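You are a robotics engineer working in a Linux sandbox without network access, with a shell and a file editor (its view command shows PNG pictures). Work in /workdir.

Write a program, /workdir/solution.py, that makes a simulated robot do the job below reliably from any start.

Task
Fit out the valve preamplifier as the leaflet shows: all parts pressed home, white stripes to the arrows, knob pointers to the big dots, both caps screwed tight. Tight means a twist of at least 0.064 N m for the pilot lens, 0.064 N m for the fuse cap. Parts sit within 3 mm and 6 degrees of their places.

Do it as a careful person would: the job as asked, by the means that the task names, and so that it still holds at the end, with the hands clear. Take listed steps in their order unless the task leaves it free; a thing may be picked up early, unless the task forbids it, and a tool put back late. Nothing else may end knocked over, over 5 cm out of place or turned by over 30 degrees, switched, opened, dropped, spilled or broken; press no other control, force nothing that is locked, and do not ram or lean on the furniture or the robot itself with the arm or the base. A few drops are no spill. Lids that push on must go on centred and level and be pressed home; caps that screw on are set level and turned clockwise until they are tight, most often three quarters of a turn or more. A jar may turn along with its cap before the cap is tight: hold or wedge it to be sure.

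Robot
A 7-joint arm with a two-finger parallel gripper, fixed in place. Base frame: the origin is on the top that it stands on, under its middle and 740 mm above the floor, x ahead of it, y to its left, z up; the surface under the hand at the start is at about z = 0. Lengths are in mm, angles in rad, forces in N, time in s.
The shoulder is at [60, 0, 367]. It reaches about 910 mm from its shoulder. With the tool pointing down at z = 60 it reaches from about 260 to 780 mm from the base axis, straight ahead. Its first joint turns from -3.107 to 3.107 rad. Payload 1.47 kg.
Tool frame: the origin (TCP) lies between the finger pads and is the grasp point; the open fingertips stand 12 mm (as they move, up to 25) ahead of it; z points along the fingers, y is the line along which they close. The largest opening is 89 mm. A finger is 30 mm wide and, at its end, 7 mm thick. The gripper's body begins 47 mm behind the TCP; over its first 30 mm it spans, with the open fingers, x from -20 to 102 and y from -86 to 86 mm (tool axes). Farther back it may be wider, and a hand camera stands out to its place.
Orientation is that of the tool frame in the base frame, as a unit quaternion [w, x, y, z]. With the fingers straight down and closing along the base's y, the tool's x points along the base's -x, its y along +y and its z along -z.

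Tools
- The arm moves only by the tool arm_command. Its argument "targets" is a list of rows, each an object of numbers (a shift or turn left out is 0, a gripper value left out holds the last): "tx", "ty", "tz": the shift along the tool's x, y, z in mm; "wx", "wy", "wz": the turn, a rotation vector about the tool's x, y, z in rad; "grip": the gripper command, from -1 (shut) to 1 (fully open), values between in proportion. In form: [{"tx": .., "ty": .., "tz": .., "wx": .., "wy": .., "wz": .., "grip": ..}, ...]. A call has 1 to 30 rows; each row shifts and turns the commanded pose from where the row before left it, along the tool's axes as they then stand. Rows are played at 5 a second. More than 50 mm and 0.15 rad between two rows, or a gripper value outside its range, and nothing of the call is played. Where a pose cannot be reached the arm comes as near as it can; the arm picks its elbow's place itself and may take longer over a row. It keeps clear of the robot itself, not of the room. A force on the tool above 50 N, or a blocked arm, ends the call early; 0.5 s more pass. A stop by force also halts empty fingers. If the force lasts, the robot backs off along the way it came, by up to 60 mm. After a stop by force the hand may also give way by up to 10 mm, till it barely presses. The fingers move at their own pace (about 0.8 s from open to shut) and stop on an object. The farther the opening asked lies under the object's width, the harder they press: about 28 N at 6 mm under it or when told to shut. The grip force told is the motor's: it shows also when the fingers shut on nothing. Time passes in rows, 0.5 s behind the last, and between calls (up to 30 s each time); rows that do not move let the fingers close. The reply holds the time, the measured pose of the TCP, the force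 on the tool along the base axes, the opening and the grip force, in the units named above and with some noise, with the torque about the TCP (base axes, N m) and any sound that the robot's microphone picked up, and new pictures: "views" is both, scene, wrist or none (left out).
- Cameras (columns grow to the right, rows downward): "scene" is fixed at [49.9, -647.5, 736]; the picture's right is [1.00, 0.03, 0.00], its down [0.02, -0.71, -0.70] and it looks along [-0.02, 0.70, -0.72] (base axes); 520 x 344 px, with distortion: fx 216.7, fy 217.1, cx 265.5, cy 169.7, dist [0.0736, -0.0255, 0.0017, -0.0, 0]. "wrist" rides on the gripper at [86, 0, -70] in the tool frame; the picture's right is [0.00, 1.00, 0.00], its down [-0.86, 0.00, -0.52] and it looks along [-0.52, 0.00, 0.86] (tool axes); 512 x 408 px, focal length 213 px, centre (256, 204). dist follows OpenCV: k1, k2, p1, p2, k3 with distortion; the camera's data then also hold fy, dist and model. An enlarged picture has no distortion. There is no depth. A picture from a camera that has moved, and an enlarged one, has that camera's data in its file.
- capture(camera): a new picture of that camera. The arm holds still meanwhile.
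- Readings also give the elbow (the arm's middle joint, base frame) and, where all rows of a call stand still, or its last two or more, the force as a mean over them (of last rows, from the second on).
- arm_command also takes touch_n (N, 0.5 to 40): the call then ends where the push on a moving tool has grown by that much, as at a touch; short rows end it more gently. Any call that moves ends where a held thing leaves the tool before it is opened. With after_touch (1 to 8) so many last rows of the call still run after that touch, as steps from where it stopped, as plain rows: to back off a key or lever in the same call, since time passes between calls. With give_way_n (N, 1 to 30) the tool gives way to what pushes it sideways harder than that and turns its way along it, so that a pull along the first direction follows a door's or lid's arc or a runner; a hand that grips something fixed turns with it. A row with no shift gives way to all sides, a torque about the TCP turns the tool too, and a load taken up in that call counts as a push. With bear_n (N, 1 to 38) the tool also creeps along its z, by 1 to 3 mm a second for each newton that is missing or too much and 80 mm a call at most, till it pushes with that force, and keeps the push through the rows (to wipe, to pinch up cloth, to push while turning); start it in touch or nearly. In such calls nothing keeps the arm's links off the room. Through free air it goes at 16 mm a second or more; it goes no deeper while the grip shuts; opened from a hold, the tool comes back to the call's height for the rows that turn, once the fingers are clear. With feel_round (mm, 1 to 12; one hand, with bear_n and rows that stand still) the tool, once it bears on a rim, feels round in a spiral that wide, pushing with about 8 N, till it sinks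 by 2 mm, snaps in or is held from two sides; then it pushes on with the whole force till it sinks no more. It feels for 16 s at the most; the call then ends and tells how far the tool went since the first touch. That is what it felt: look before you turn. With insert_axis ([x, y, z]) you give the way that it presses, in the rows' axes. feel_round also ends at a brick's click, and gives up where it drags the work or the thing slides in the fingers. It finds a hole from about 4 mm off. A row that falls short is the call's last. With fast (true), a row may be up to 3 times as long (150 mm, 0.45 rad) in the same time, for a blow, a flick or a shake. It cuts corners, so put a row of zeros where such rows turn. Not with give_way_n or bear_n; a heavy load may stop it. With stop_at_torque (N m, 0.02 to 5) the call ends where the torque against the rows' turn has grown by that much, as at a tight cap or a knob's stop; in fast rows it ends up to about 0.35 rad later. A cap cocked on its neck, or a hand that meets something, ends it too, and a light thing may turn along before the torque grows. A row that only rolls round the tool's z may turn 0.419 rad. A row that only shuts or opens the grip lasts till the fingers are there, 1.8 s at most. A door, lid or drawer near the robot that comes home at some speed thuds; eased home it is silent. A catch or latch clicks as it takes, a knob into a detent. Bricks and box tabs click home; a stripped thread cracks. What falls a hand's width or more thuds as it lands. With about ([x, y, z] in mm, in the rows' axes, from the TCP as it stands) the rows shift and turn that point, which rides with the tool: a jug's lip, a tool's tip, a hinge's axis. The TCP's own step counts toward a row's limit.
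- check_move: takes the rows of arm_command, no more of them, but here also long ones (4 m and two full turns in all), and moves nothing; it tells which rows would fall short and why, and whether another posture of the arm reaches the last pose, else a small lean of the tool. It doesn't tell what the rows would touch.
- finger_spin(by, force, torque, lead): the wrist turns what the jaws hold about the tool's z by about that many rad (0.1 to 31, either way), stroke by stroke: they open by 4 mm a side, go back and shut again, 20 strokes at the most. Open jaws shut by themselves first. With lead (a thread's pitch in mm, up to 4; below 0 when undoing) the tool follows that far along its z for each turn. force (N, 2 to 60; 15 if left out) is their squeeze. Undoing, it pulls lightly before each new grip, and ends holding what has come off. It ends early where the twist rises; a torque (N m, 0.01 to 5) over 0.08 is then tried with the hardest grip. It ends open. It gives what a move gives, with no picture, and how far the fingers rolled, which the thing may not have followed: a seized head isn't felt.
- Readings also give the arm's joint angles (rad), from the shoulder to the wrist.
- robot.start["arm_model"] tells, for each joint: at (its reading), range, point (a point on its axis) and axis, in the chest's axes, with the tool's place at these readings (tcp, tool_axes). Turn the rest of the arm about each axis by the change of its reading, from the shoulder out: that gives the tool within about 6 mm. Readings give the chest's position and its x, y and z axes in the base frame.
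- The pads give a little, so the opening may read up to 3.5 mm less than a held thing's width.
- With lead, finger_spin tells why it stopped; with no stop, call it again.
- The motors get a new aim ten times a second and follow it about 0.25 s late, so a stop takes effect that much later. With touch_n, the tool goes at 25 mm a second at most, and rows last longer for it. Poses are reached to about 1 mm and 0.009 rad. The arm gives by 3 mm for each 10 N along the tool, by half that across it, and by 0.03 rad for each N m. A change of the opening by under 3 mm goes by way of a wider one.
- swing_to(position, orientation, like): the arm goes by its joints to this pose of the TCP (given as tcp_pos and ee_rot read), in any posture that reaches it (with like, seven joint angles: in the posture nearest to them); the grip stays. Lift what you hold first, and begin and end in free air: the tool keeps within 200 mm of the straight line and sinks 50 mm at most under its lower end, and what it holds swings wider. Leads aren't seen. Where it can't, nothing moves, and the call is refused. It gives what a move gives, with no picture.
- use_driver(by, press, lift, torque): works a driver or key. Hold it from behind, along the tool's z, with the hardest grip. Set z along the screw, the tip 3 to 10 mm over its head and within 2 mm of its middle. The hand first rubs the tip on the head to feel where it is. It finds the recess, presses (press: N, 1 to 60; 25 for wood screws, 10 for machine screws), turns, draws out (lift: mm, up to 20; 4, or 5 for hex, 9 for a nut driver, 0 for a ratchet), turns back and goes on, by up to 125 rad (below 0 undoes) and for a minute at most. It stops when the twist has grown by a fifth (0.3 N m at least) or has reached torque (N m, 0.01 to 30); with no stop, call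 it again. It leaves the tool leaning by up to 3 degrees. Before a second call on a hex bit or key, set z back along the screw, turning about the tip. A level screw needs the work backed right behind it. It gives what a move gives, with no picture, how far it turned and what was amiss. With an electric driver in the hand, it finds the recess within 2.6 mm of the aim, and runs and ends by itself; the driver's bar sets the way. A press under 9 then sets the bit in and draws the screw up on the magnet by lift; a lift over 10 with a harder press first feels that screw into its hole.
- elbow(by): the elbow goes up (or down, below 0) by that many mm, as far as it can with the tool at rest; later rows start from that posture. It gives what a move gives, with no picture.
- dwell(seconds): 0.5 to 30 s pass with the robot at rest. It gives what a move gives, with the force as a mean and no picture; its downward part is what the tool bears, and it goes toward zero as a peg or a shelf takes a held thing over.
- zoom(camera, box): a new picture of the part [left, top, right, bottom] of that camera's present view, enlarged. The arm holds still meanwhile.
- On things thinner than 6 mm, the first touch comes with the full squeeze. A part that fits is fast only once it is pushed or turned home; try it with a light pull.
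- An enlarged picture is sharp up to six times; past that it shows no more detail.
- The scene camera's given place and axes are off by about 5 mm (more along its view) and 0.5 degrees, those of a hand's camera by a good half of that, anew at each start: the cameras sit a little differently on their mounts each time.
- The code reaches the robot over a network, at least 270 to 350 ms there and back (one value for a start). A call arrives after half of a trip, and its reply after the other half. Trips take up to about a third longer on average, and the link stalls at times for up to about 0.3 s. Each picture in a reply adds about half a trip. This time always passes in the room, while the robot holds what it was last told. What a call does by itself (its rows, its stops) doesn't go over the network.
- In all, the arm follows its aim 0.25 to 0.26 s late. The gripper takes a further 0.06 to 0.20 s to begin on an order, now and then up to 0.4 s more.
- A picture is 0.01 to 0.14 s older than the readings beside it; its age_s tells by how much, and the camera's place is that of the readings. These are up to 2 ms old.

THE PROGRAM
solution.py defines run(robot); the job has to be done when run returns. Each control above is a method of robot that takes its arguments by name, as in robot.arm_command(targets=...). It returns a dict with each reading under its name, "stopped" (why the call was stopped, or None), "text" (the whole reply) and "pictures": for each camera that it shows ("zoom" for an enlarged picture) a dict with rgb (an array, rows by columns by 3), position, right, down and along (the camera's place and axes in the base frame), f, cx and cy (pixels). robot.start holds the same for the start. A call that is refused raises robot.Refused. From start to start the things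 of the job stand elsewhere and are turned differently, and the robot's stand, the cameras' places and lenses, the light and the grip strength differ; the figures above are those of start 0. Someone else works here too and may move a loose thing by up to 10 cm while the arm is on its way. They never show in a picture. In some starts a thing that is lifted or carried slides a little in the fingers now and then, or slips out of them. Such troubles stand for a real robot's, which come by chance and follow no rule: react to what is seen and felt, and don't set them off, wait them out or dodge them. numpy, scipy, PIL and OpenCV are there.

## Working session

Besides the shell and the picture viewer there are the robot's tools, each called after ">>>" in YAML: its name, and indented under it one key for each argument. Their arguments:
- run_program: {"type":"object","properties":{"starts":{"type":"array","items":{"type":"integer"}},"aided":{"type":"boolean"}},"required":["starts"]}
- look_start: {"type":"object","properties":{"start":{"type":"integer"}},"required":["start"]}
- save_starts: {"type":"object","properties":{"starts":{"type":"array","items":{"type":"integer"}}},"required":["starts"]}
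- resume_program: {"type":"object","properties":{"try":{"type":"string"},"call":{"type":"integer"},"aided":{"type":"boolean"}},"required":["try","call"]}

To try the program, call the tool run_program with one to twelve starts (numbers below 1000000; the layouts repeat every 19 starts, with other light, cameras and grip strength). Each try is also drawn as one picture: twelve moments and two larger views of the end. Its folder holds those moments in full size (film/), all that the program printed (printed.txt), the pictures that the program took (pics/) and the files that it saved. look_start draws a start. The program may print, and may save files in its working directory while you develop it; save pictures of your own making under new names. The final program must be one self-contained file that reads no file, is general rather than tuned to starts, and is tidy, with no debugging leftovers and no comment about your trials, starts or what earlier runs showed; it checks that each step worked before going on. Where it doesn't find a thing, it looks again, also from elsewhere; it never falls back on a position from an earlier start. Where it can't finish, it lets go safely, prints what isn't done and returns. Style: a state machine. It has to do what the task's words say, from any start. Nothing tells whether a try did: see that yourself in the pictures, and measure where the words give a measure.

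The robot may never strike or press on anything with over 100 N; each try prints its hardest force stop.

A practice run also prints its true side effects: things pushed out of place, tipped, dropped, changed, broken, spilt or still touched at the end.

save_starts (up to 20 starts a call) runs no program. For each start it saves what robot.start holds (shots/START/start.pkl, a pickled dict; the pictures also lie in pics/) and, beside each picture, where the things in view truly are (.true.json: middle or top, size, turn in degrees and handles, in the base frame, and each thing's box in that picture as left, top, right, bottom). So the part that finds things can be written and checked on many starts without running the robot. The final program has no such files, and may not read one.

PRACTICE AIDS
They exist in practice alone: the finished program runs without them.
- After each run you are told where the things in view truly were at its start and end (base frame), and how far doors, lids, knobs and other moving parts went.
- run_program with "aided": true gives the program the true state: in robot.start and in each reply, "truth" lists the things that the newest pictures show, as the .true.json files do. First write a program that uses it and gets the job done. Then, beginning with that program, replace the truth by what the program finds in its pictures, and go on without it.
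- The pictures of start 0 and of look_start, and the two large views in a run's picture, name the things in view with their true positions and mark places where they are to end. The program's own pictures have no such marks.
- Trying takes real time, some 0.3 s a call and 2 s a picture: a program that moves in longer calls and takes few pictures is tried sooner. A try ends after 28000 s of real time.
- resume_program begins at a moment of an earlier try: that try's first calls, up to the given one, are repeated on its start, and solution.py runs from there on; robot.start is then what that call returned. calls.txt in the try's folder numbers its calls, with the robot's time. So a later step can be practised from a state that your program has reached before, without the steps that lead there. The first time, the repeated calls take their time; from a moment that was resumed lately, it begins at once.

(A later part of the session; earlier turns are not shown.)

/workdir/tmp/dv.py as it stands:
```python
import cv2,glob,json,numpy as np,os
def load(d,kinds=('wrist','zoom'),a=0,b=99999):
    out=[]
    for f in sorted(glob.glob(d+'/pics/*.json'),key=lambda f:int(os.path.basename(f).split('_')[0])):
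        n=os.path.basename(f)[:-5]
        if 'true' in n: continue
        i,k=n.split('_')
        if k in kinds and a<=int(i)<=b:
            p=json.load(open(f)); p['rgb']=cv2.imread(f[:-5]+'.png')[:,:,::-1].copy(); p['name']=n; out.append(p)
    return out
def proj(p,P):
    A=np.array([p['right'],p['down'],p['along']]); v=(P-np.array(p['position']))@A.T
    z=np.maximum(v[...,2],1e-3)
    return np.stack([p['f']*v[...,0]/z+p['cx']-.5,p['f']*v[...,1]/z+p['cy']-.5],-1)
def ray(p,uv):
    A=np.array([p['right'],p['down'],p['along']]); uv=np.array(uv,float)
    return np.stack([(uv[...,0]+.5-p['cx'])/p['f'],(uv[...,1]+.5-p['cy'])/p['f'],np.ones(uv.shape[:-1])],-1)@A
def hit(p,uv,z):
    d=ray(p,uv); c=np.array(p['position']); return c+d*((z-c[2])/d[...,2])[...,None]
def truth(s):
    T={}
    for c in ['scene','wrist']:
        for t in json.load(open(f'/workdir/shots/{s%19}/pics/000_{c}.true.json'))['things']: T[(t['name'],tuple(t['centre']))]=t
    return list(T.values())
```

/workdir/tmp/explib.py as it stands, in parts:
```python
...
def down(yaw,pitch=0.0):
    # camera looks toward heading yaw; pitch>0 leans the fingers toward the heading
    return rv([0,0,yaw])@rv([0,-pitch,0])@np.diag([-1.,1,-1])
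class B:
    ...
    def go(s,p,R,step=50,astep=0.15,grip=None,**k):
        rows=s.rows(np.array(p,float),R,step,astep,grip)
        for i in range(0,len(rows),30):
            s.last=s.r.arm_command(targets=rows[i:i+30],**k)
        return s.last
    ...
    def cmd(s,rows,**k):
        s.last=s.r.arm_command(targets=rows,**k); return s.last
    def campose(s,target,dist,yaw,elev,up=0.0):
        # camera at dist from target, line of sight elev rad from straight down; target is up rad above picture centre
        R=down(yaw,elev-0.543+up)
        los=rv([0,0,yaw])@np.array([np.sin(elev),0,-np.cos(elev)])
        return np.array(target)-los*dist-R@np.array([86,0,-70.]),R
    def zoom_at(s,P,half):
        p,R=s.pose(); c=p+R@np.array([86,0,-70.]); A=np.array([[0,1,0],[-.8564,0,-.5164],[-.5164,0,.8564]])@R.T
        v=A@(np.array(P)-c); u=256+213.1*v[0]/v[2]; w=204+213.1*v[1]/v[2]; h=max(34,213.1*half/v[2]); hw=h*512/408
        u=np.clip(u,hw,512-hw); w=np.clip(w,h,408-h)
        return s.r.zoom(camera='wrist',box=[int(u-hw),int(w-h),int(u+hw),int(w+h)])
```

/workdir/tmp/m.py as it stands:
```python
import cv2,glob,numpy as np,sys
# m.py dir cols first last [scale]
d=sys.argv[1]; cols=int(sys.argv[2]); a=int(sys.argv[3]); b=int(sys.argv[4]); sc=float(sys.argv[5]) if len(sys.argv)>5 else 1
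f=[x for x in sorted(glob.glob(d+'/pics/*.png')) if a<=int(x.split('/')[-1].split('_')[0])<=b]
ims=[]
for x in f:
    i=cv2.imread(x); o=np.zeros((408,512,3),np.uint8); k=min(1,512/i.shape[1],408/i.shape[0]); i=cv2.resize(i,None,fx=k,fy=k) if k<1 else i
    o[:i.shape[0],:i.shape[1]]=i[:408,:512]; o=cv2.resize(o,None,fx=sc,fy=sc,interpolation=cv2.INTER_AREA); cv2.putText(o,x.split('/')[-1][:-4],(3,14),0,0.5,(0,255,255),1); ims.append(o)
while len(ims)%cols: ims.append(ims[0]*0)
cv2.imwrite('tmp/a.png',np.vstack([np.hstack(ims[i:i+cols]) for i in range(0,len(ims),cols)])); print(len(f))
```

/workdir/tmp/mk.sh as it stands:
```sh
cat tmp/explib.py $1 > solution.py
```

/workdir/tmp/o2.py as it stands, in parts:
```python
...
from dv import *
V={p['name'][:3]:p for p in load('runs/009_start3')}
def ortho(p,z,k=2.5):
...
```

View /workdir/tmp/a.png

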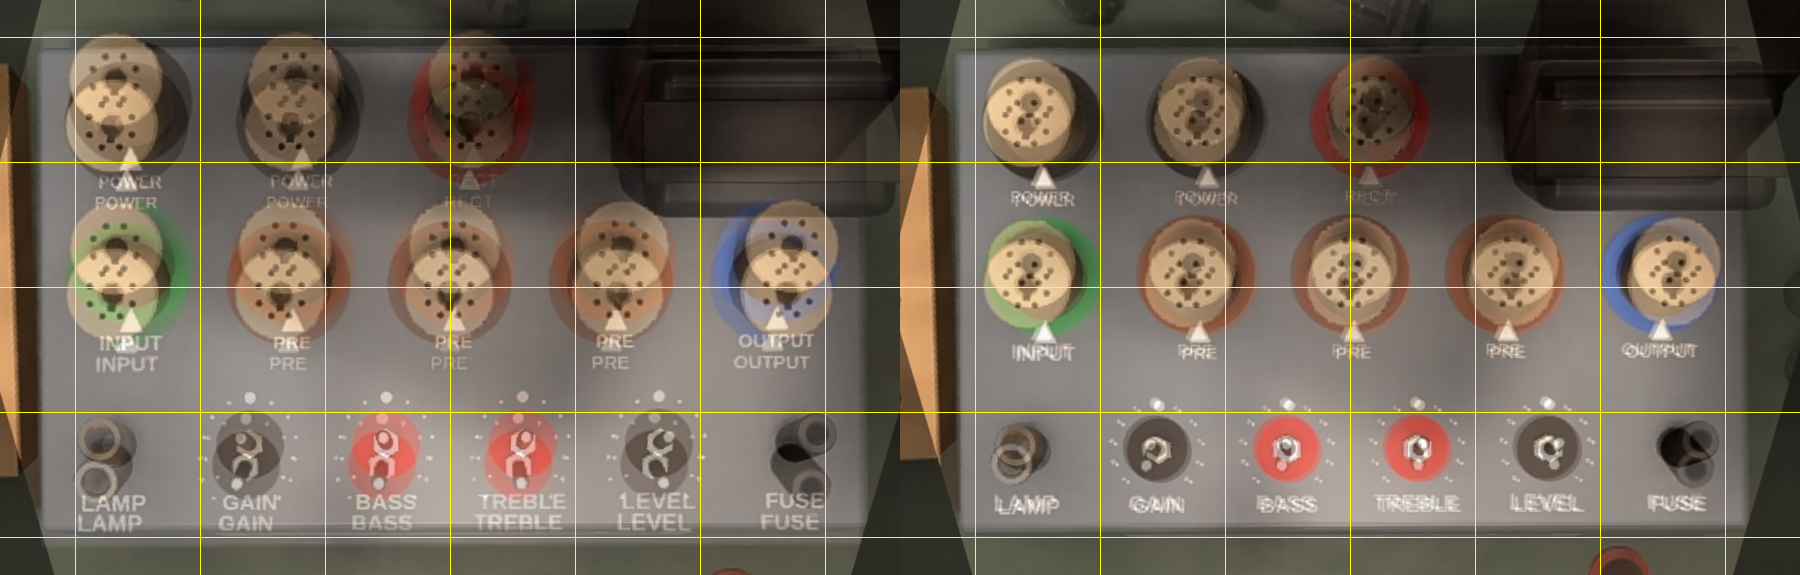

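```bash
cd /workdir; mkdir -p src; cat > src/00_head.py <<'E'
"""Fits out the valve preamplifier in the order of its leaflet.

Lengths are in mm, angles in rad, forces in N; places are in the base frame
unless a name says otherwise.
"""
from dataclasses import dataclass, field
from enum import Enum, auto
from itertools import product

import cv2
import numpy as np
from scipy import ndimage
from scipy.spatial.transform import Rotation

cv2.setNumThreads(1)

# ------------------------------------------------------------------ geometry

X, Y, Z = np.eye(3)
DEG = np.pi / 180


def vec(*values):
    return np.array(values, float)


def norm(v):
    return np.linalg.norm(v, axis=-1)


def unit(v):
    return v / np.maximum(norm(v), 1e-9)[..., None]


def wrap(angle):
    return (angle + np.pi) % (2 * np.pi) - np.pi


def turn(rotvec):
    return Rotation.from_rotvec(rotvec).as_matrix()


def rotvec_of(matrix):
    return Rotation.from_matrix(matrix).as_rotvec()


def heading_of(v):
    return np.arctan2(v[..., 1], v[..., 0])


def level(heading):
    """The level unit vector with this heading."""
    return np.stack([np.cos(heading), np.sin(heading), 0 * heading], -1)


def angle_between(a, b):
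    return np.arccos(np.clip(np.sum(unit(a) * unit(b), -1), -1, 1))


def axes_from(z, x):
    """Axes whose z is given and whose x is as near as can be to the one given."""
    z = unit(z)
    x = x - z * (x @ z)
    x = unit(x if norm(x) > 1e-6 else np.cross(z, Y if abs(z[1]) < 0.9 else X))
    return np.column_stack([x, np.cross(z, x), z])


class Pose:
    """A place p and axes R."""

    def __init__(self, p=(0, 0, 0), R=None):
        self.p = np.array(p, float)
        self.R = np.eye(3) if R is None else np.array(R, float)

    def __matmul__(self, other):
        return Pose(self.p + self.R @ other.p, self.R @ other.R)

    def inverse(self):
        return Pose(-self.R.T @ self.p, self.R.T)

    def out(self, points):
        return np.asarray(points) @ self.R.T + self.p

    def into(self, points):
        return (np.asarray(points) - self.p) @ self.R

    def shifted(self, by):
        return Pose(self.p + by, self.R)

    def nudged(self, step):
        """Shifted by step[:3] and turned in place by the rotation vector step[3:]."""
        return Pose(self.p + step[:3], turn(step[3:]) @ self.R)

    def blend(self, other, share):
        return self.nudged(share * np.r_[other.p - self.p, rotvec_of(other.R @ self.R.T)])

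    def gap(self, other):
        return norm(other.p - self.p), norm(rotvec_of(other.R @ self.R.T))


def upright(p, heading=0.0):
    return Pose(p, turn(Z * heading))


E
cat > src/20_vision.py <<'E'
# -------------------------------------------------------------------- vision

class Mount:
    """How the wrist camera really sits, against how it is said to sit."""

    def __init__(self):
        self.error = np.zeros(6)

    def pose(self, error=None):
        error = self.error if error is None else error
        return Pose(error[:3], turn(error[3:]))


class Picture:
    """One picture of the wrist camera."""

    def __init__(self, data, mount):
        self.rgb = np.ascontiguousarray(data["rgb"])
        self.mount = mount
        axes = np.column_stack([data["right"], data["down"], data["along"]])
        self.told = Pose(data["position"], Rotation.from_matrix(axes).as_matrix())
        self.f = float(data["f"])
        self.middle = vec(data["cx"], data["cy"]) - 0.5
        self.size = vec(*self.rgb.shape[1::-1])

    @property
    def camera(self):
        return self.told @ self.mount.pose()

    def project(self, points, camera=None):
        local = (camera or self.camera).into(points)
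        return self.f * local[..., :2] / np.maximum(local[..., 2:], 1e-3) + self.middle

    def rays(self, pixels):
        flat = (np.asarray(pixels, float) - self.middle) / self.f
        return np.concatenate([flat, np.ones(flat.shape[:-1] + (1,))], -1) @ self.camera.R.T

    def at_height(self, pixels, z):
        rays, eye = self.rays(pixels), self.camera.p
        return eye + rays * ((z - eye[2]) / np.minimum(rays[..., 2], -1e-3))[..., None]

    def scale(self, points):
        """Pixels to the mm at these points."""
        return self.f / np.maximum(self.camera.into(points)[..., 2], 1.0)

    def inside(self, pixels, margin=1.0):
        return np.all((pixels >= margin) & (pixels <= self.size - 1 - margin), -1)

    def tones(self, blur=0.8):
        """The picture on a scale on which a step counts alike in light and in shade."""
        return cv2.GaussianBlur(np.log(self.rgb.astype(np.float32) + 25), (0, 0), blur)


def pick(image, pixels):
    """The image's values at these pixel places."""
    flat = np.clip(pixels.reshape(-1, 2), -9, 30000).astype(np.float32)
    count = len(flat)
    flat = np.concatenate([flat, np.zeros((1024 - count % 1024, 2), np.float32)]).reshape(-1, 1024, 2)
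    values = cv2.remap(image, flat, None, cv2.INTER_LINEAR, borderMode=cv2.BORDER_REPLICATE)
    return values.reshape((-1,) + image.shape[2:])[:count].reshape(pixels.shape[:-1] + image.shape[2:])


def nearest_edges(tones, pixels, normals, reach):
    """How far along its normal each pixel place is from a strong edge, and that edge's strength."""
    steps = np.arange(-np.ceil(reach) - 1, np.ceil(reach) + 1.01, 0.5)
    along = normals[:, ::-1] * vec(-1, 1)
    line = pixels[:, None] + steps[None, :, None] * normals[:, None]
    profile = sum(pick(tones, line + k * along[:, None]) for k in (-1.5, 0, 1.5)) / 3
    slope = norm(profile[:, 2:] - profile[:, :-2])
    steps = steps[1:-1]
    before, here, after = slope[:, :-2], slope[:, 1:-1], slope[:, 2:]
    peaks = np.where((here >= before) & (here > after), here, 0)
    best = np.argmax(np.sqrt(peaks) * np.exp(-0.5 * (steps[1:-1] / reach) ** 2), 1)
    rows = np.arange(len(pixels))
    a, b, c = before[rows, best], here[rows, best], after[rows, best]
    offsets = steps[1:-1][best] + 0.25 * np.clip((a - c) / np.minimum(a - 2 * b + c, -1e-6), -1, 1)
    return offsets, peaks[rows, best]


def edge_normals(picture, points, tangents, camera=None):
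    pixels = picture.project(points, camera)
    along = unit(picture.project(points + 0.05 * tangents, camera) - pixels)
    return pixels, along[..., ::-1] * vec(1, -1)


E
cat > tmp/build.sh <<'E'
cd /workdir; cat src/*.py > tmp/sol.py
E
sh tmp/build.sh
cat > tmp/meas1.py <<'E'
import sys; sys.path.insert(0,'tmp')
from dv import load
from sol import *
import pickle
M=Mount(); V=[Picture(p,M) for p in load('runs/009_start3',b=29,a=1)]
socks=[(-124,5),(-62,5),(0,5),(62,5),(124,5),(-124,67),(-58,67),(7,67)]; knobs=[(x,-66) for x in(-78,-26,26,78)]
names=[];x=[]
def par(n,v): names.append(n); x.append(v); return len(x)-1
for i in range(6): par('m%d'%i,0)
fs=par('f',0)
zd=par('zdeck',58.5); zs=par('zsock',72); rr=par('rring',23.5); rs=par('rsock',17); rk=par('rk',13.5); rd=par('rdot',2.2); yd=par('ydot',19); rp=par('rpin',8.7); rh=par('rpinhole',1.4); zsh=par('zshaft',76);rsh=par('rshaft',2.6)
C=[]
for i,(a,b) in enumerate(socks):
    ia=par('sx%d'%i,a); ib=par('sy%d'%i,b)
    C.append(lambda x,ia=ia,ib=ib:(x[ia],x[ib],x[zd],x[rr],'ring')); C.append(lambda x,ia=ia,ib=ib:(x[ia],x[ib],x[zs],x[rs],'top'))
for i,(a,b) in enumerate(knobs):
    ia=par('kx%d'%i,a); ib=par('ky%d'%i,b)
    C.append(lambda x,ia=ia,ib=ib:(x[ia],x[ib],x[zd],x[rk],'k'))
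x=np.array(x,float); pose=upright([488,-177,0],np.pi)
th=np.linspace(0,2*np.pi,40,endpoint=False)
def pts(x):
    P=[];T=[];K=[]
    for c in C:
        a,b,z,r,k=c(x); P.append(vec(a,b,z)+r*level(th)); T.append(level(th+np.pi/2)); K+=[k]*len(th)
    return pose.out(np.vstack(P)),np.vstack(T)@pose.R.T,np.array(K)
def pr(v,x,P):
    return (v.project(P,v.told@M.pose(x[:6]))-v.middle)*(1+x[fs])+v.middle
TN=[v.tones() for v in V]
def solve(x,free,reaches):
  for reach in reaches:
    P,T,K=pts(x); M.error=x[:6].copy(); J=[];r=[];W=[]
    dP=[]
    for i in free:
        y=x.copy(); y[i]+=1e-4; dP.append((y,pts(y)[0]))
    for v,tn in zip(V,TN):
        u=pr(v,x,P); n=edge_normals(v,P,T)[1]; ok=v.inside(u,5); s=v.scale(P)
        out=np.cross(T,Z); e=unit(v.camera.p-P); facing=np.sum(out*e,-1)
        ok&=~((K=='ring')&(facing<0.02))
        if ok.sum()==0: continue
        off,st=nearest_edges(tn,u[ok],n[ok],max(1.5,reach*np.median(s[ok])))
        J.append(np.column_stack([np.sum((pr(v,y,Q)[ok]-u[ok])*n[ok],-1)/1e-4 for y,Q in dP])/s[ok,None]); r.append(off/s[ok]); W.append(np.minimum(st/0.1,1))
    J=np.vstack(J);r=np.concatenate(r);W=np.concatenate(W); d=np.zeros(len(free))
    for it in range(6):
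        w=W/(1+((r-J@d)/(reach*0.3))**2); d=np.linalg.solve((J.T*w)@J+1e-6*np.eye(len(free)),(J.T*w)@r)
    x[free]+=d; print(reach,len(r),np.median(abs(r)).round(3))
  return x
allp=[i for i in range(len(x)) if names[i] not in('rdot','ydot','rpin','rpinhole','zshaft','rshaft')]
x=solve(x,[0,1,2,3,4,5,zd,zs],[4,3,2])
x=solve(x,[i for i in allp if i!=fs],[2,2,1.5,1,1,.6,.5,.5])
print({n:round(float(v),4 if n[0] in 'mf' else 2) for n,v in zip(names,x)})
pickle.dump(x[:6],open('tmp/mount3.pk','wb'))
M.error=x[:6].copy(); P,T,K=pts(x); o=[]
for v in (V[6],V[14]):
    im=cv2.resize(v.rgb[:,:,::-1],None,fx=1.7,fy=1.7)
    for u in (pr(v,x,P)+.5)*1.7-.5: cv2.circle(im,(int(u[0]*16),int(u[1]*16)),16,(0,255,0),-1,cv2.LINE_AA,4) if abs(u).max()<2000 else 0
    o.append(im)
cv2.imwrite('tmp/a.png',np.hstack(o))
x=solve(x,allp,[.6,.5,.5])
print({n:round(float(v),4 if n[0] in 'mf' else 2) for n,v in list(zip(names,x))[:12]})
E
python3 tmp/meas1.py
```

```text
4 5693 0.809
3 5702 0.401
2 5699 0.388
2 5697 0.381
2 5701 0.141
1.5 5701 0.106
1 5701 0.102
1 5699 0.1
0.6 5699 0.099
0.5 5699 0.095
0.5 5701 0.092
{'m0': -0.5287, 'm1': 3.2294, 'm2': -20.1397, 'm3': 0.0006, 'm4': 0.0057, 'm5': -0.008, 'f': 0.0, 'zdeck': 55.27, 'zsock': 70.33, 'rring': 25.33, 'rsock': 18.04, 'rk': 13.89, 'rdot': 2.2, 'ydot': 19.0, 'rpin': 8.7, 'rpinhole': 1.4, 'zshaft': 76.0, 'rshaft': 2.6, 'sx0': -131.96, 'sy0': 3.93, 'sx1': -65.77, 'sy1': 4.77, 'sx2': 0.46, 'sy2': 5.65, 'sx3': 66.68, 'sy3': 6.53, 'sx4': 132.94, 'sy4': 7.4, 'sx5': -132.87, 'sy5': 70.11, 'sx6': -62.52, 'sy6': 71.05, 'sx7': 7.83, 'sy7': 71.98, 'kx0': -82.34, 'ky0': -69.9, 'kx1': -26.49, 'ky1': -69.19, 'kx2': 29.38, 'ky2': -68.47, 'kx3': 85.28, 'ky3': -67.74}
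0.6 5701 0.092
0.5 5700 0.094
0.5 5701 0.091
{'m0': -0.5064, 'm1': 3.1936, 'm2': -20.0751, 'm3': 0.0006, 'm4': 0.0056, 'm5': -0.0079, 'f': 0.0003, 'zdeck': 55.27, 'zsock': 70.33, 'rring': 25.32, 'rsock': 18.03, 'rk': 13.89}
```

View /workdir/tmp/a.png

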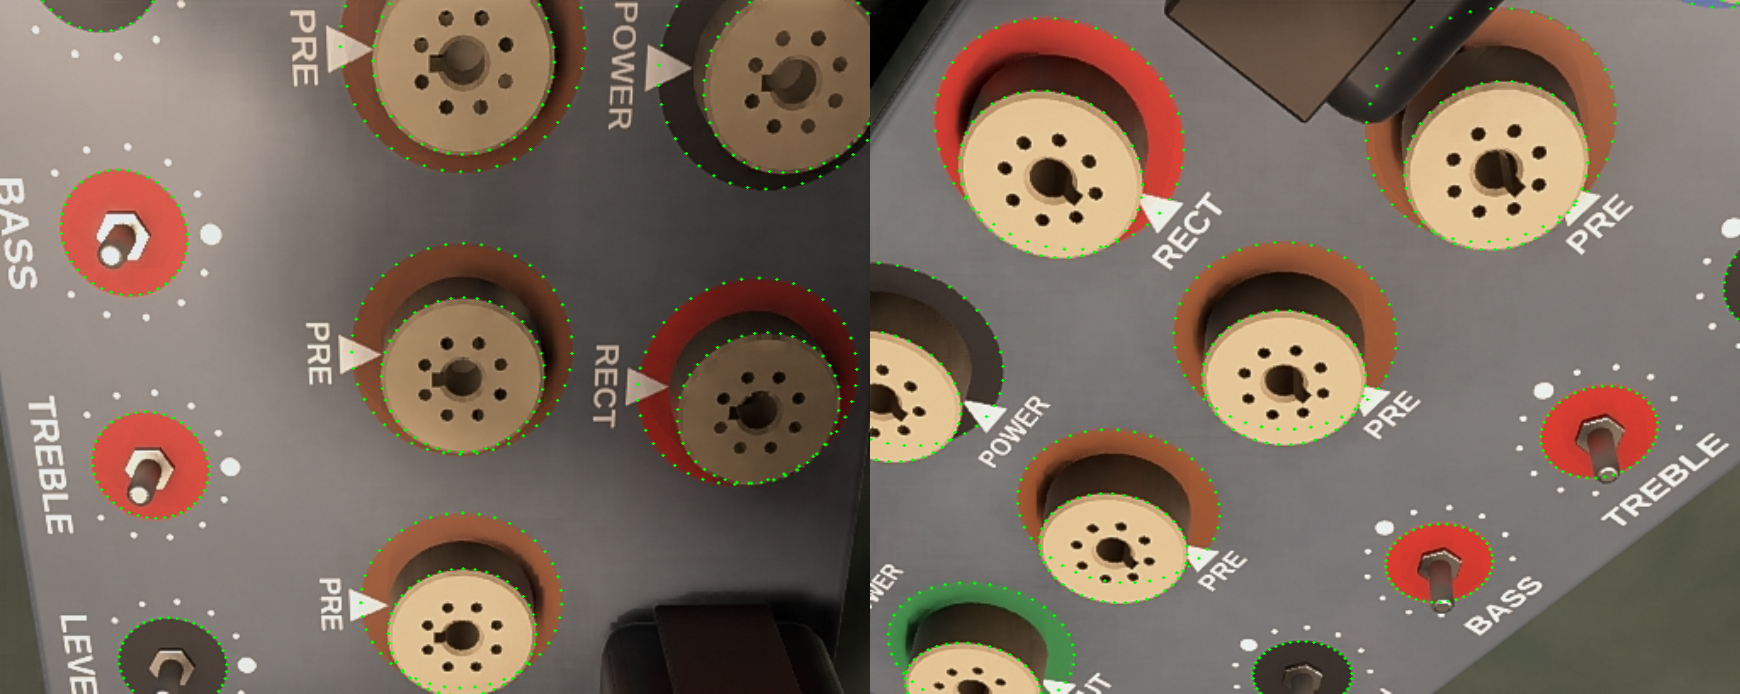

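```bash
cd /workdir; sed -i "s#^M=Mount(); V=.*#M=Mount(); V=[Picture(p,M) for p in load('runs/009_start3',b=29,a=1)+load('runs/009_start3',a=94)+load('runs/007_start3',('wrist',))]#" tmp/meas1.py
sed -i "s#ok=v.inside(u,5);#ok=v.inside(u,5)\&((u[:,1]<230)|(v.f>220));#" tmp/meas1.py; python3 tmp/meas1.py
```

```text
4 8437 0.942
3 8478 0.629
2 8486 0.609
2 8492 0.608
2 8516 0.186
1.5 8542 0.18
1 8552 0.166
1 8550 0.158
0.6 8550 0.158
0.5 8550 0.149
0.5 8549 0.145
{'m0': 1.0298, 'm1': 0.6256, 'm2': -8.1834, 'm3': 0.0001, 'm4': -0.0008, 'm5': 0.0022, 'f': 0.0, 'zdeck': 55.13, 'zsock': 69.56, 'rring': 24.46, 'rsock': 17.4, 'rk': 13.37, 'rdot': 2.2, 'ydot': 19.0, 'rpin': 8.7, 'rpinhole': 1.4, 'zshaft': 76.0, 'rshaft': 2.6, 'sx0': -127.46, 'sy0': 5.32, 'sx1': -63.49, 'sy1': 5.38, 'sx2': 0.51, 'sy2': 5.46, 'sx3': 64.51, 'sy3': 5.54, 'sx4': 128.59, 'sy4': 5.63, 'sx5': -127.57, 'sy5': 69.3, 'sx6': -59.56, 'sy6': 69.38, 'sx7': 8.43, 'sy7': 69.5, 'kx0': -80.38, 'ky0': -66.6, 'kx1': -26.4, 'ky1': -66.53, 'kx2': 27.63, 'ky2': -66.48, 'kx3': 81.64, 'ky3': -66.45}
0.6 8549 0.143
0.5 8552 0.147
0.5 8552 0.144
{'m0': 1.0466, 'm1': 0.6042, 'm2': -8.8082, 'm3': 0.0001, 'm4': -0.0009, 'm5': 0.0022, 'f': 0.0021, 'zdeck': 55.14, 'zsock': 69.55, 'rring': 24.46, 'rsock': 17.4, 'rk': 13.37}
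```

```bash
cd /workdir; cat > tmp/meas2.py <<'E'
import sys; sys.path.insert(0,'tmp')
from dv import load
from sol import *
import pickle
M=Mount(); M.error=vec(1.03,.63,-8.18,.0001,-.0008,.0022)
def getV(d): return {p['name'][:3]:Picture(p,M) for p in load(d)}
def ringmap(views,pose,rmax,zlo,zhi,front=False,k=5):
    rs=np.arange(1,rmax,1/k); zs=np.arange(zhi,zlo,-1/k); tot=0
    for v in views:
        tn=v.tones(); e=heading_of(pose.into(v.camera.p))
        th=e+(np.linspace(-1.5,1.5,30) if front else np.linspace(0,6.28,40))
        P=pose.out(rs[None,:,None,None]*level(th)+zs[:,None,None,None]*Z); T=level(th+np.pi/2)@pose.R.T
        u,n=edge_normals(v,P,T+0*P); g=norm(pick(tn,u+n*.7)-pick(tn,u-n*.7)); g2=norm(pick(tn,u+n[...,::-1]*vec(.7,-.7))-pick(tn,u-n[...,::-1]*vec(.7,-.7)))
        tot=tot+np.mean(np.minimum(np.maximum(g-g2,0),0.25)**.5,-1)
    tot/=len(views)
    mx=ndimage.maximum_filter(tot,7); idx=np.argwhere((tot==mx)); idx=sorted(idx,key=lambda i:-tot[tuple(i)])[:8]
    return [(round(rs[j],1),round(zs[i],1),round(float(tot[i,j]),2)) for i,j in idx]
def side(v,pose,rmax,zlo,zhi,k=6):
    e=unit(pose.into(v.camera.p)*vec(1,1,0)); s=np.cross(Z,e)
    R,H=np.meshgrid(np.arange(-rmax,rmax,1/k),np.arange(zhi,zlo,-1/k))
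    im=pick(v.rgb,v.project(pose.out(R[...,None]*s+H[...,None]*Z)))[:,:,::-1]
    im=np.ascontiguousarray((255*(im/255.)**.6).astype(np.uint8))
    for z in range(0,int(zhi),10): cv2.line(im,(0,int((zhi-z)*k)),(12,int((zhi-z)*k)),(0,255,255)); cv2.putText(im,str(z),(13,int((zhi-z)*k)+4),0,.35,(0,255,255))
    for r in range(-20,21,5): cv2.line(im,(int((r+rmax)*k),0),(int((r+rmax)*k),8),(0,255,255))
    return im
def centre(views,p,rings,R=np.eye(3),span=3):
    best=None; th=np.linspace(0,6.28,60); TN=[v.tones() for v in views]; p=np.array(p,float)
    for sp in (span,span/6):
        G=np.array(list(product(np.linspace(-sp,sp,19),repeat=2))); G=p+np.c_[G,0*G[:,0]]; tot=0
        for v,tn in zip(views,TN):
            for r,z in rings:
                P=G[:,None]+(r*level(th)+z*Z)@R.T; u,n=edge_normals(v,P,level(th+np.pi/2)@R.T+0*P)
                tot=tot+np.mean(np.minimum(norm(pick(tn,u+n)-pick(tn,u-n)),.4),-1)
        p=G[np.argmax(tot)]
    return p
if __name__=='__main__':
    np.set_printoptions(precision=2,suppress=True,legacy='1.25')
    V=getV('runs/009_start3'); ims=[]
    for name,vs,p,rings,top in (('out',['032','036'],[621,75,0],[(17,70)],70),('short',['040','044'],[692,94,0],[(16,33),(16,14)],77),('knob',['052','056'],[359,-23,0],[(14.5,2),(10.5,20)],20),('shield',['079','075'],[358,-334,0],[(19.5,86),(8.5,86)],86),('fuse',['060','064'],[274,33,0],[(3,32)],32)):
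        vs=[V[i] for i in vs]; p=centre(vs,p,rings); pose=Pose(p); print(name,p)
        print(' full',ringmap(vs,pose,23,-2,top+4)); print(' front',ringmap(vs,pose,23,-2,top+4,True))
        ims.append(side(vs[0],pose,24,-20,110))
    C=upright([488-.55,-177-.45,0],np.pi)
    for name,vs,p,rings in (('shaft',['005','013','027','020'],[27,-67,0],[(2.5,72)]),('lamp',['007','014','021','029'],[-135,-67,0],[(8,70)]),('fuseh',['004','012','026','048'],[135,-67,0],[(7,80)]),('sock',['005','013','027','020'],[0,5,0],[(17.4,69.5)])):
        vs=[V[i] for i in vs]; pose=Pose(C.out(p)); print(name,ringmap(vs,pose,20,50,90))
    for i,uv,z in (('090',(182,68),20),('090',(143,122),20),('090',(258,112),24),('090',(228,151),25),('090',(150,68),30)): print(V[i].at_height(vec(*uv),z))
    for v,a in ((V['068'],0),(V['071'],0)):
        pose=Pose([502,-334,18.5],axes_from(level(np.radians(-23.)),Z)); pose=pose.shifted(-pose.R[:,2]*53); ims.append(side(v,pose,24,-20,110))
    cv2.imwrite('tmp/a.png',np.hstack(ims))
E
python3 tmp/meas2.py
```

```text
out [619.67  76.     0.  ]
 full [(1.0, 71.4, 0.35), (17.0, 69.8, 0.34), (1.0, 59.0, 0.28), (1.0, 73.8, 0.26), (12.6, -0.2, 0.26), (1.0, 70.2, 0.23), (2.0, 57.0, 0.23), (3.0, 57.6, 0.22)]
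 front [(16.8, 68.2, 0.36), (11.8, -1.4, 0.36), (16.2, 25.8, 0.32), (1.0, 71.6, 0.32), (17.0, 26.6, 0.31), (1.0, 73.8, 0.31), (17.4, 27.6, 0.31), (3.8, 60.4, 0.29)]
short [692.5   93.11   0.  ]
 full [(1.8, 69.8, 0.33), (10.2, 60.8, 0.28), (15.0, 34.4, 0.28), (1.0, 71.0, 0.28), (1.8, 31.8, 0.28), (3.6, 71.0, 0.27), (7.0, 26.6, 0.27), (11.4, 40.8, 0.27)]
 front [(14.0, 33.4, 0.44), (11.4, 40.6, 0.4), (13.6, 0.8, 0.38), (2.2, 70.0, 0.36), (9.8, 60.2, 0.36), (8.8, 40.4, 0.35), (13.0, -1.6, 0.34), (7.4, 39.0, 0.34)]
knob [358.78 -22.67   0.  ]
 full [(14.4, 2.8, 0.43), (9.8, 21.0, 0.41), (10.4, 20.0, 0.39), (14.2, 8.2, 0.34), (14.2, 9.8, 0.3), (10.8, 4.6, 0.28), (11.4, 5.8, 0.28), (10.8, 13.2, 0.28)]
 front [(14.4, 2.4, 0.5), (14.2, 0.6, 0.5), (9.6, 18.6, 0.45), (11.0, 5.0, 0.4), (10.8, 20.0, 0.39), (9.8, 21.0, 0.38), (14.2, 8.4, 0.38), (9.6, 17.0, 0.34)]
shield [ 357.   -334.11    0.  ]
 full [(7.8, 86.4, 0.4), (17.6, 86.4, 0.35), (1.0, 56.2, 0.22), (5.6, 88.8, 0.22), (3.6, 52.6, 0.18), (19.6, 69.2, 0.18), (19.2, 70.0, 0.18), (2.6, 54.2, 0.17)]
 front [(8.4, 87.2, 0.39), (18.2, 87.4, 0.37), (1.6, 75.8, 0.25), (20.0, 0.6, 0.22), (20.2, 5.8, 0.22), (19.4, -1.6, 0.21), (20.0, 3.6, 0.21), (2.0, 82.8, 0.21)]
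fuse [272.89  32.72   0.  ]
 full [(2.8, 32.2, 0.39), (1.2, 30.6, 0.29), (2.0, 10.6, 0.28), (3.6, 12.4, 0.27), (3.8, 27.0, 0.23), (3.0, 28.2, 0.17), (2.2, 21.4, 0.15), (22.8, 7.8, 0.15)]
 front [(2.4, 31.8, 0.43), (2.0, 10.6, 0.41), (1.2, 30.6, 0.4), (3.4, 26.6, 0.29), (22.8, 7.2, 0.19), (5.0, 35.0, 0.19), (22.8, 8.2, 0.19), (22.8, 5.6, 0.18)]
shaft [(2.0, 69.8, 0.49), (13.4, 55.4, 0.45), (5.2, 56.0, 0.41), (3.2, 57.8, 0.38), (3.0, 68.6, 0.36), (2.2, 50.8, 0.25), (1.0, 52.8, 0.21), (5.8, 64.4, 0.21)]
lamp [(5.6, 69.0, 0.47), (8.0, 68.6, 0.45), (9.2, 67.0, 0.3), (9.0, 66.2, 0.3), (6.8, 65.8, 0.3), (9.0, 55.2, 0.29), (9.0, 64.6, 0.28), (10.4, 56.4, 0.25)]
fuseh [(3.6, 73.8, 0.48), (4.4, 75.0, 0.47), (7.0, 74.8, 0.44), (8.2, 73.4, 0.4), (8.0, 54.8, 0.36), (5.8, 73.4, 0.33), (5.2, 77.4, 0.32), (8.0, 69.8, 0.28)]
sock [(17.4, 69.4, 0.48), (16.6, 71.4, 0.44), (4.2, 69.0, 0.44), (17.4, 54.8, 0.28), (3.0, 73.6, 0.28), (17.8, 56.6, 0.27), (19.8, 62.4, 0.26), (1.4, 76.4, 0.25)]
[ 281.48 -194.52   20.  ]
[ 196.48 -161.72   20.  ]
[ 263.26 -309.97   24.  ]
[ 199.68 -287.79   25.  ]
[ 264.79 -159.51   30.  ]
```

View /workdir/tmp/a.png

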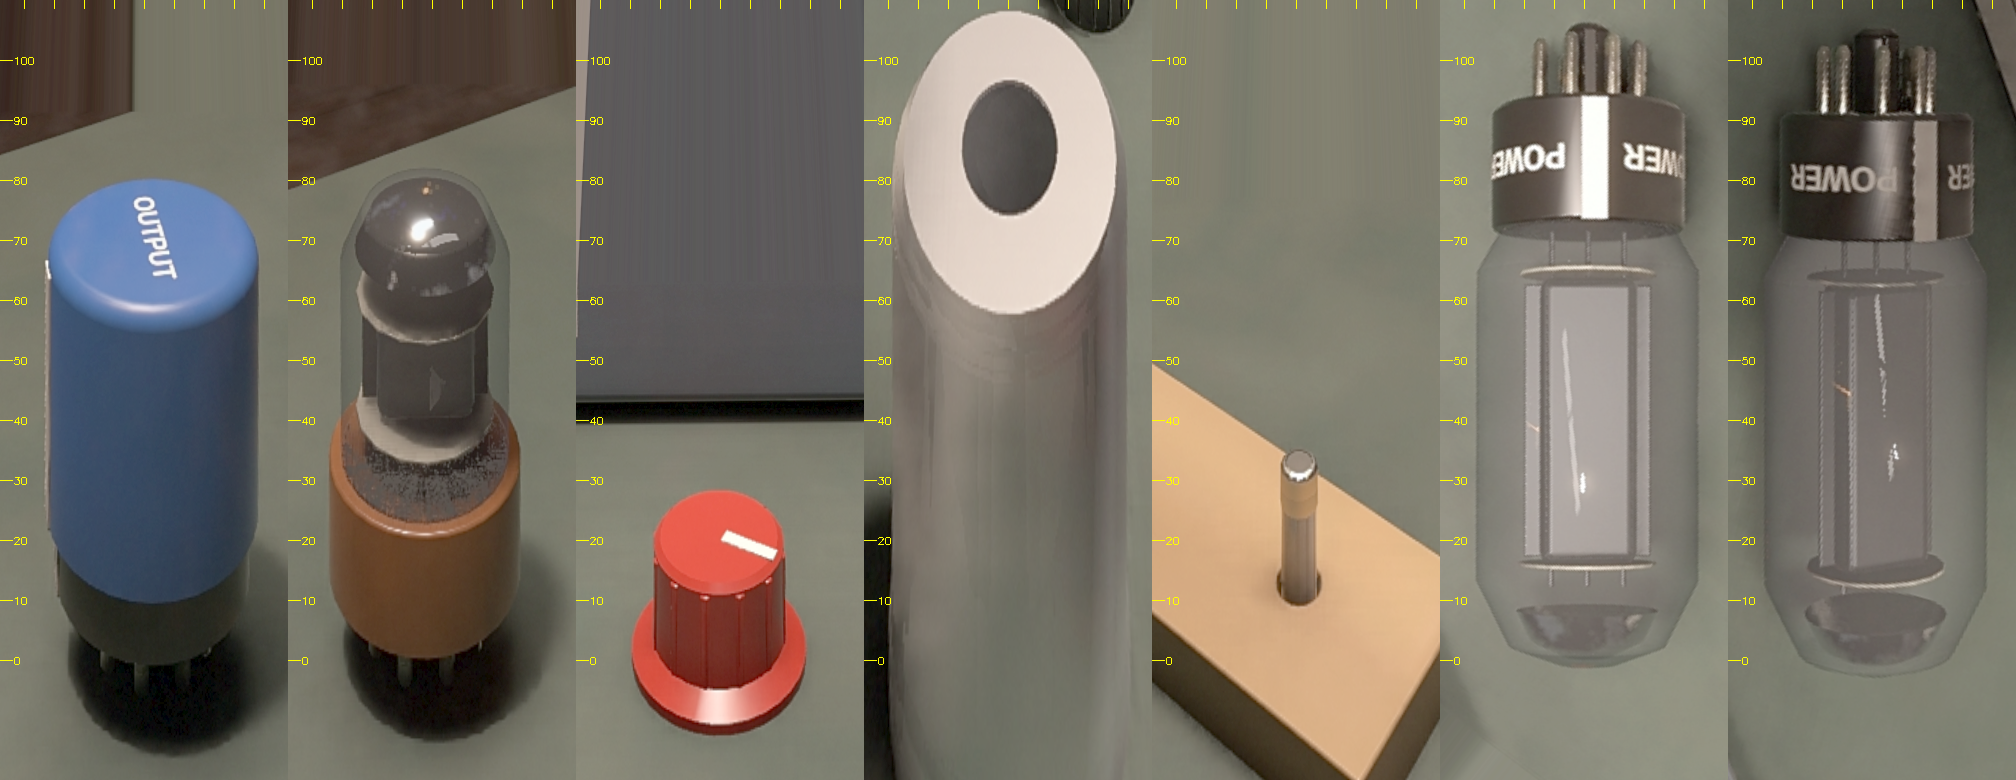

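```bash
cd /workdir
cat > tmp/e1.py <<'E'
def run(robot):
    b=B(robot); r=np.radians
    def travel(p,R,z=280):
        p=np.array(p,float); p0,R0=b.pose(); yaw=np.degrees(np.arctan2(-R[1,0],-R[0,0]))
        h0=np.degrees(np.arctan2(-R0[1,0],-R0[0,0])); a0=np.degrees(np.arctan2(p0[1],p0[0]-60)); a1=np.degrees(np.arctan2(p[1],p[0]-60))
        hm=((h0-a0)%360+(yaw-a1)%360+a0+a1)/2
        m=(p0+p)/2; m[2]=max(m[2],z); b.go(m,down(r(hm))); b.go(p,R)
        if 'out of reach' in b.last['text']: print('short',p,yaw)
    def look(P,dist,yaw,elev,up=0.2):
        travel(*b.campose(P,dist,r(yaw),r(elev),up))
    def show(tag=''):
        L=b.last; print(tag,L['t'],L['tcp_pos'],L['ee_rot'],L['ft_force'],L['moment'],L['width'],L['grip_force'],L['stopped'],[l for l in L['text'].split('\n')[8:] if not l.startswith(('chest','elbow','joint'))])
    for P,vs in (([265,-160,16],((230,50),(160,40))),([263,-310,12],((270,50),(150,40))),([200,-288,14],((290,50),(130,45)))):
        for yaw,el in vs:
            look(P,260,yaw,el,0.1); b.zoom_at(P,25)
    travel([620,76,130],down(r(-19)))
    show('hover')
    for d in (0.3,0.3,0.3,0.3,-0.3,-0.3,-0.3,-0.3,1,1,-1,-1,0):
        b.cmd([dict(tx=d)]); print(d,b.last['tcp_pos'],b.last['ee_rot'])
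    b.go([619.7,76,90],down(r(-19)),grip=0.15); show('open')
    b.zoom_at([620,76,40],50)
    b.go([619.7,76,68],down(r(-19))); show('down')
    b.cmd([dict(grip=-1)]); show('shut')
    b.go([619.7,76,230],down(r(-19))); show('up')
    p,R=b.pose(); b.zoom_at(p+R@[0,0,40],45); robot.capture(camera='wrist')
    S=np.array([360,-182,69.5]); R=down(r(-90))
    travel(S+[0,0,110],R,230); b.go(S+[0,0,72],R); show('over'); b.go(S+[0,0,72],R); show('over')
    b.zoom_at(S+[0,0,15],40)
    for i in range(12):
        b.cmd([dict(tz=1),dict(tz=1)],touch_n=25); show('in')
    b.zoom_at(S+[0,0,15],40)
    b.cmd([dict(tz=-1)]*8); show('pull')
    b.cmd([dict(grip=0.1)]); b.go(S+[0,0,200],R); show('left'); b.zoom_at(S+[0,0,25],60)
E
sh tmp/mk.sh tmp/e1.py
```

```text
(no output)
```

>>> run_program:
  starts: [3]

```text
start 3: the program ran to its end; ended at 97 s after 62 calls; force stops 0; side effects: none; picture: runs/010_start3/film.png
truly, at the start (base frame, mm): preamplifier chassis middle [488.0, -177.0, 56.0], turned 180.0 degrees; cartridge fuse middle [274.0, 33.0, 16.0], turned -7.0 degrees; short glass valve middle [802.0, 8.0, 39.0], turned -166.0 degrees; short glass valve middle [692.0, 94.0, 39.0], turned 151.0 degrees; short glass valve middle [830.0, -249.0, 45.0], turned -17.0 degrees; tall glass valve middle [806.0, -339.0, 19.0], turned 100.0 degrees; tall glass valve middle [502.0, -334.0, 19.0], turned 67.0 degrees; rectifier glass valve middle [877.0, -42.0, 47.0], turned -114.0 degrees; input transformer middle [611.0, -337.0, 35.0], turned 133.0 degrees; output transformer middle [621.0, 75.0, 35.0], turned -109.0 degrees; valve shield middle [222.0, -235.0, 43.0], turned -164.0 degrees; valve shield middle [358.0, -334.0, 43.0],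 turned -142.0 degrees; valve shield middle [228.0, -465.0, 43.0], turned -89.0 degrees; pointer knob middle [165.0, -77.0, 10.0], turned 57.0 degrees; pointer knob middle [359.0, -23.0, 10.0], turned 63.0 degrees; pointer knob middle [493.0, 49.0, 10.0], turned -137.0 degrees
truly, at the end (base frame, mm): preamplifier chassis middle [488.0, -177.0, 56.0], turned -180.0 degrees; short glass valve middle [802.0, 8.0, 39.0], turned -166.0 degrees; short glass valve middle [692.0, 94.0, 39.0], turned 151.0 degrees; short glass valve middle [830.0, -249.0, 45.0], turned -17.0 degrees; tall glass valve middle [806.0, -339.0, 19.0], turned 100.0 degrees; tall glass valve middle [502.0, -334.0, 19.0], turned 67.0 degrees; rectifier glass valve middle [877.0, -42.0, 47.0], turned -114.0 degrees; input transformer middle [611.0, -337.0, 35.0], turned 133.0 degrees; output transformer middle [360.0, -183.0, 91.0], turned 180.0 degrees; valve shield middle [222.0, -235.0, 43.0], turned -164.0 degrees; valve shield middle [358.0, -334.0, 43.0], turned -142.0 degrees; valve shield middle [228.0, -465.0, 43.0], turned -89.0 degrees; pointer knob middle [165.0, -77.0, 10.0], turned 57.0 degrees; pointer knob middle [359.0, -23.0, 10.0], turned 63.0 degrees; pointer knob middle [493.0, 49.0, 10.0], turned -137.0 degrees; pointer knob middle [44.0, -236.0, 10.0], turned 35.0 degrees
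 130.3] [0.002, 0.165, 0.986, 0.001]
-1 [618.5, 76.9, 130.4] [0.002, 0.165, 0.986, 0.001]
-1 [619.5, 76.5, 130.3] [0.002, 0.165, 0.986, 0.001]
0 [619.4, 76.5, 130.2] [0.002, 0.165, 0.986, 0.001]
open 59.6 [619.5, 76.3, 89.6] [-0.003, 0.165, 0.986, 0.0] [0.0, -0.3, 0.0] [0.0, 0.0, 0.0] 50.6 0.0 None []
down 61.5 [619.9, 75.3, 68.1] [0.002, 0.165, 0.986, 0.001] [-0.2, 0.3, -0.6] [0.0, 0.0, -0.01] 50.6 0.1 None []
shut 63.8 [619.8, 75.1, 68.1] [0.003, 0.165, 0.986, 0.001] [0.1, 0.5, 0.7] [0.04, 0.04, 0.0] 34.8 27.9 None []
up 65.6 [619.8, 76.1, 230.5] [-0.001, 0.165, 0.986, 0.0] [0.4, 0.6, -0.8] [-0.01, -0.02, 0.03] 34.8 27.4 None []
over 72.1 [359.8, -181.8, 142.0] [-0.001, 0.707, 0.707, 0.0] [0.0, 0.2, -2.5] [0.01, 0.01, -0.01] 34.8 27.1 None []
over 73.2 [360.5, -181.7, 141.6] [-0.001, 0.707, 0.707, 0.0] [0.5, -0.8, -1.5] [0.02, 0.01, 0.0] 34.8 27.9 None []
in 75.1 [361.3, -182.1, 139.1] [-0.001, 0.707, 0.707, 0.0] [0.8, 0.3, -1.7] [0.03, 0.03, 0.03] 34.8 27.6 None []
in 76.4 [360.7, -182.8, 137.4] [-0.001, 0.708, 0.706, 0.0] [-0.7, 0.3, -2.3] [-0.01, 0.0, 0.0] 34.8 27.6 None []
in 77.7 [360.5, -182.6, 135.6] [-0.002, 0.707, 0.707, 0.001] [0.4, 0.9, -1.3] [0.04, 0.0, 0.02] 34.8 27.9 None []
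in 79.1 [360.4, -182.7, 133.0] [-0.001, 0.707, 0.707, 0.003] [-2.0, 1.1, -0.8] [0.09, 0.07, -0.01] 34.8 27.4 None []
in 80.3 [360.7, -182.6, 131.5] [-0.002, 0.708, 0.706, 0.002] [-1.8, 0.9, 0.1] [0.09, 0.1, 0.01] 34.8 27.6 None []
in 81.8 [360.5, -182.3, 129.6] [0.0, 0.708, 0.706, 0.002] [-1.4, 1.3, -0.9] [0.03, 0.05, 0.02] 34.8 27.9 None []
in 83.2 [360.5, -182.3, 127.0] [-0.001, 0.708, 0.706, 0.002] [-2.3, -0.7, -2.1] [-0.01, 0.16, 0.02] 34.8 27.4 None []
in 84.5 [360.6, -182.3, 125.3] [-0.001, 0.708, 0.706, 0.001] [-2.7, 0.4, 0.2] [-0.02, 0.18, 0.03] 34.8 27.7 None []
in 85.7 [360.0, -182.0, 124.2] [0.001, 0.708, 0.706, 0.002] [-6.3, 2.6, 7.2] [-0.03, 0.01, -0.05] 34.8 27.4 None ['heard: snap']
in 87.0 [360.0, -182.0, 124.2] [-0.001, 0.708, 0.706, 0.002] [-6.2, 5.3, 9.2] [0.0, 0.13, 0.0] 34.8 27.8 None []
in 88.4 [360.1, -182.1, 124.1] [-0.002, 0.708, 0.706, 0.003] [-11.6, 7.3, 19.9] [0.11, 0.26, -0.05] 34.8 27.4 None []
in 89.7 [360.1, -182.4, 123.4] [-0.004, 0.708, 0.706, 0.002] [-11.7, 7.0, 22.8] [0.14, 0.29, -0.01] 34.8 27.9 None []
pull 92.8 [359.9, -182.2, 123.3] [-0.002, 0.708, 0.706, 0.002] [-1.7, -2.0, -6.3] [0.05, 0.14, -0.05] 34.8 27.5 None []
left 96.6 [359.8, -182.0, 269.4] [0.002, 0.707, 0.707, 0.001] [0.0, 0.8, -0.4] [0.0, -0.01, 0.0] 48.8 0.0 None []
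```

```bash
cd /workdir; head -22 runs/010_start3/printed.txt | cut -c1-200; python3 tmp/m.py runs/010_start3 6 1 999 0.62
```

```text
short [ 168.59267802 -201.70909206  153.31206354] -69.99999999999999
hover 43.5 [619.5, 77.3, 129.5] [0.001, 0.164, 0.986, -0.001] [0.1, -1.0, 1.2] [0.03, 0.04, 0.0] 88.8 0.0 None []
0.3 [619.4, 77.4, 129.4] [0.002, 0.165, 0.986, 0.001]
0.3 [618.5, 77.9, 129.3] [0.002, 0.165, 0.986, 0.001]
0.3 [618.6, 77.9, 129.4] [0.002, 0.165, 0.986, 0.001]
0.3 [618.6, 77.9, 129.4] [0.002, 0.165, 0.986, 0.001]
-0.3 [618.6, 77.9, 129.4] [0.002, 0.165, 0.986, 0.001]
-0.3 [618.5, 76.4, 130.5] [0.002, 0.165, 0.986, 0.001]
-0.3 [618.5, 76.6, 130.4] [0.002, 0.165, 0.986, 0.001]
-0.3 [618.5, 76.6, 130.4] [0.002, 0.165, 0.986, 0.001]
1 [618.5, 76.6, 130.4] [0.002, 0.165, 0.986, 0.001]
1 [617.4, 77.7, 130.3] [0.002, 0.165, 0.986, 0.001]
-1 [618.5, 76.9, 130.4] [0.002, 0.165, 0.986, 0.001]
-1 [619.5, 76.5, 130.3] [0.002, 0.165, 0.986, 0.001]
0 [619.4, 76.5, 130.2] [0.002, 0.165, 0.986, 0.001]
open 59.6 [619.5, 76.3, 89.6] [-0.003, 0.165, 0.986, 0.0] [0.0, -0.3, 0.0] [0.0, 0.0, 0.0] 50.6 0.0 None []
down 61.5 [619.9, 75.3, 68.1] [0.002, 0.165, 0.986, 0.001] [-0.2, 0.3, -0.6] [0.0, 0.0, -0.01] 50.6 0.1 None []
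shut 63.8 [619.8, 75.1, 68.1] [0.003, 0.165, 0.986, 0.001] [0.1, 0.5, 0.7] [0.04, 0.04, 0.0] 34.8 27.9 None []
up 65.6 [619.8, 76.1, 230.5] [-0.001, 0.165, 0.986, 0.0] [0.4, 0.6, -0.8] [-0.01, -0.02, 0.03] 34.8 27.4 None []
over 72.1 [359.8, -181.8, 142.0] [-0.001, 0.707, 0.707, 0.0] [0.0, 0.2, -2.5] [0.01, 0.01, -0.01] 34.8 27.1 None []
over 73.2 [360.5, -181.7, 141.6] [-0.001, 0.707, 0.707, 0.0] [0.5, -0.8, -1.5] [0.02, 0.01, 0.0] 34.8 27.9 None []
in 75.1 [361.3, -182.1, 139.1] [-0.001, 0.707, 0.707, 0.0] [0.8, 0.3, -1.7] [0.03, 0.03, 0.03] 34.8 27.6 None []
12
```

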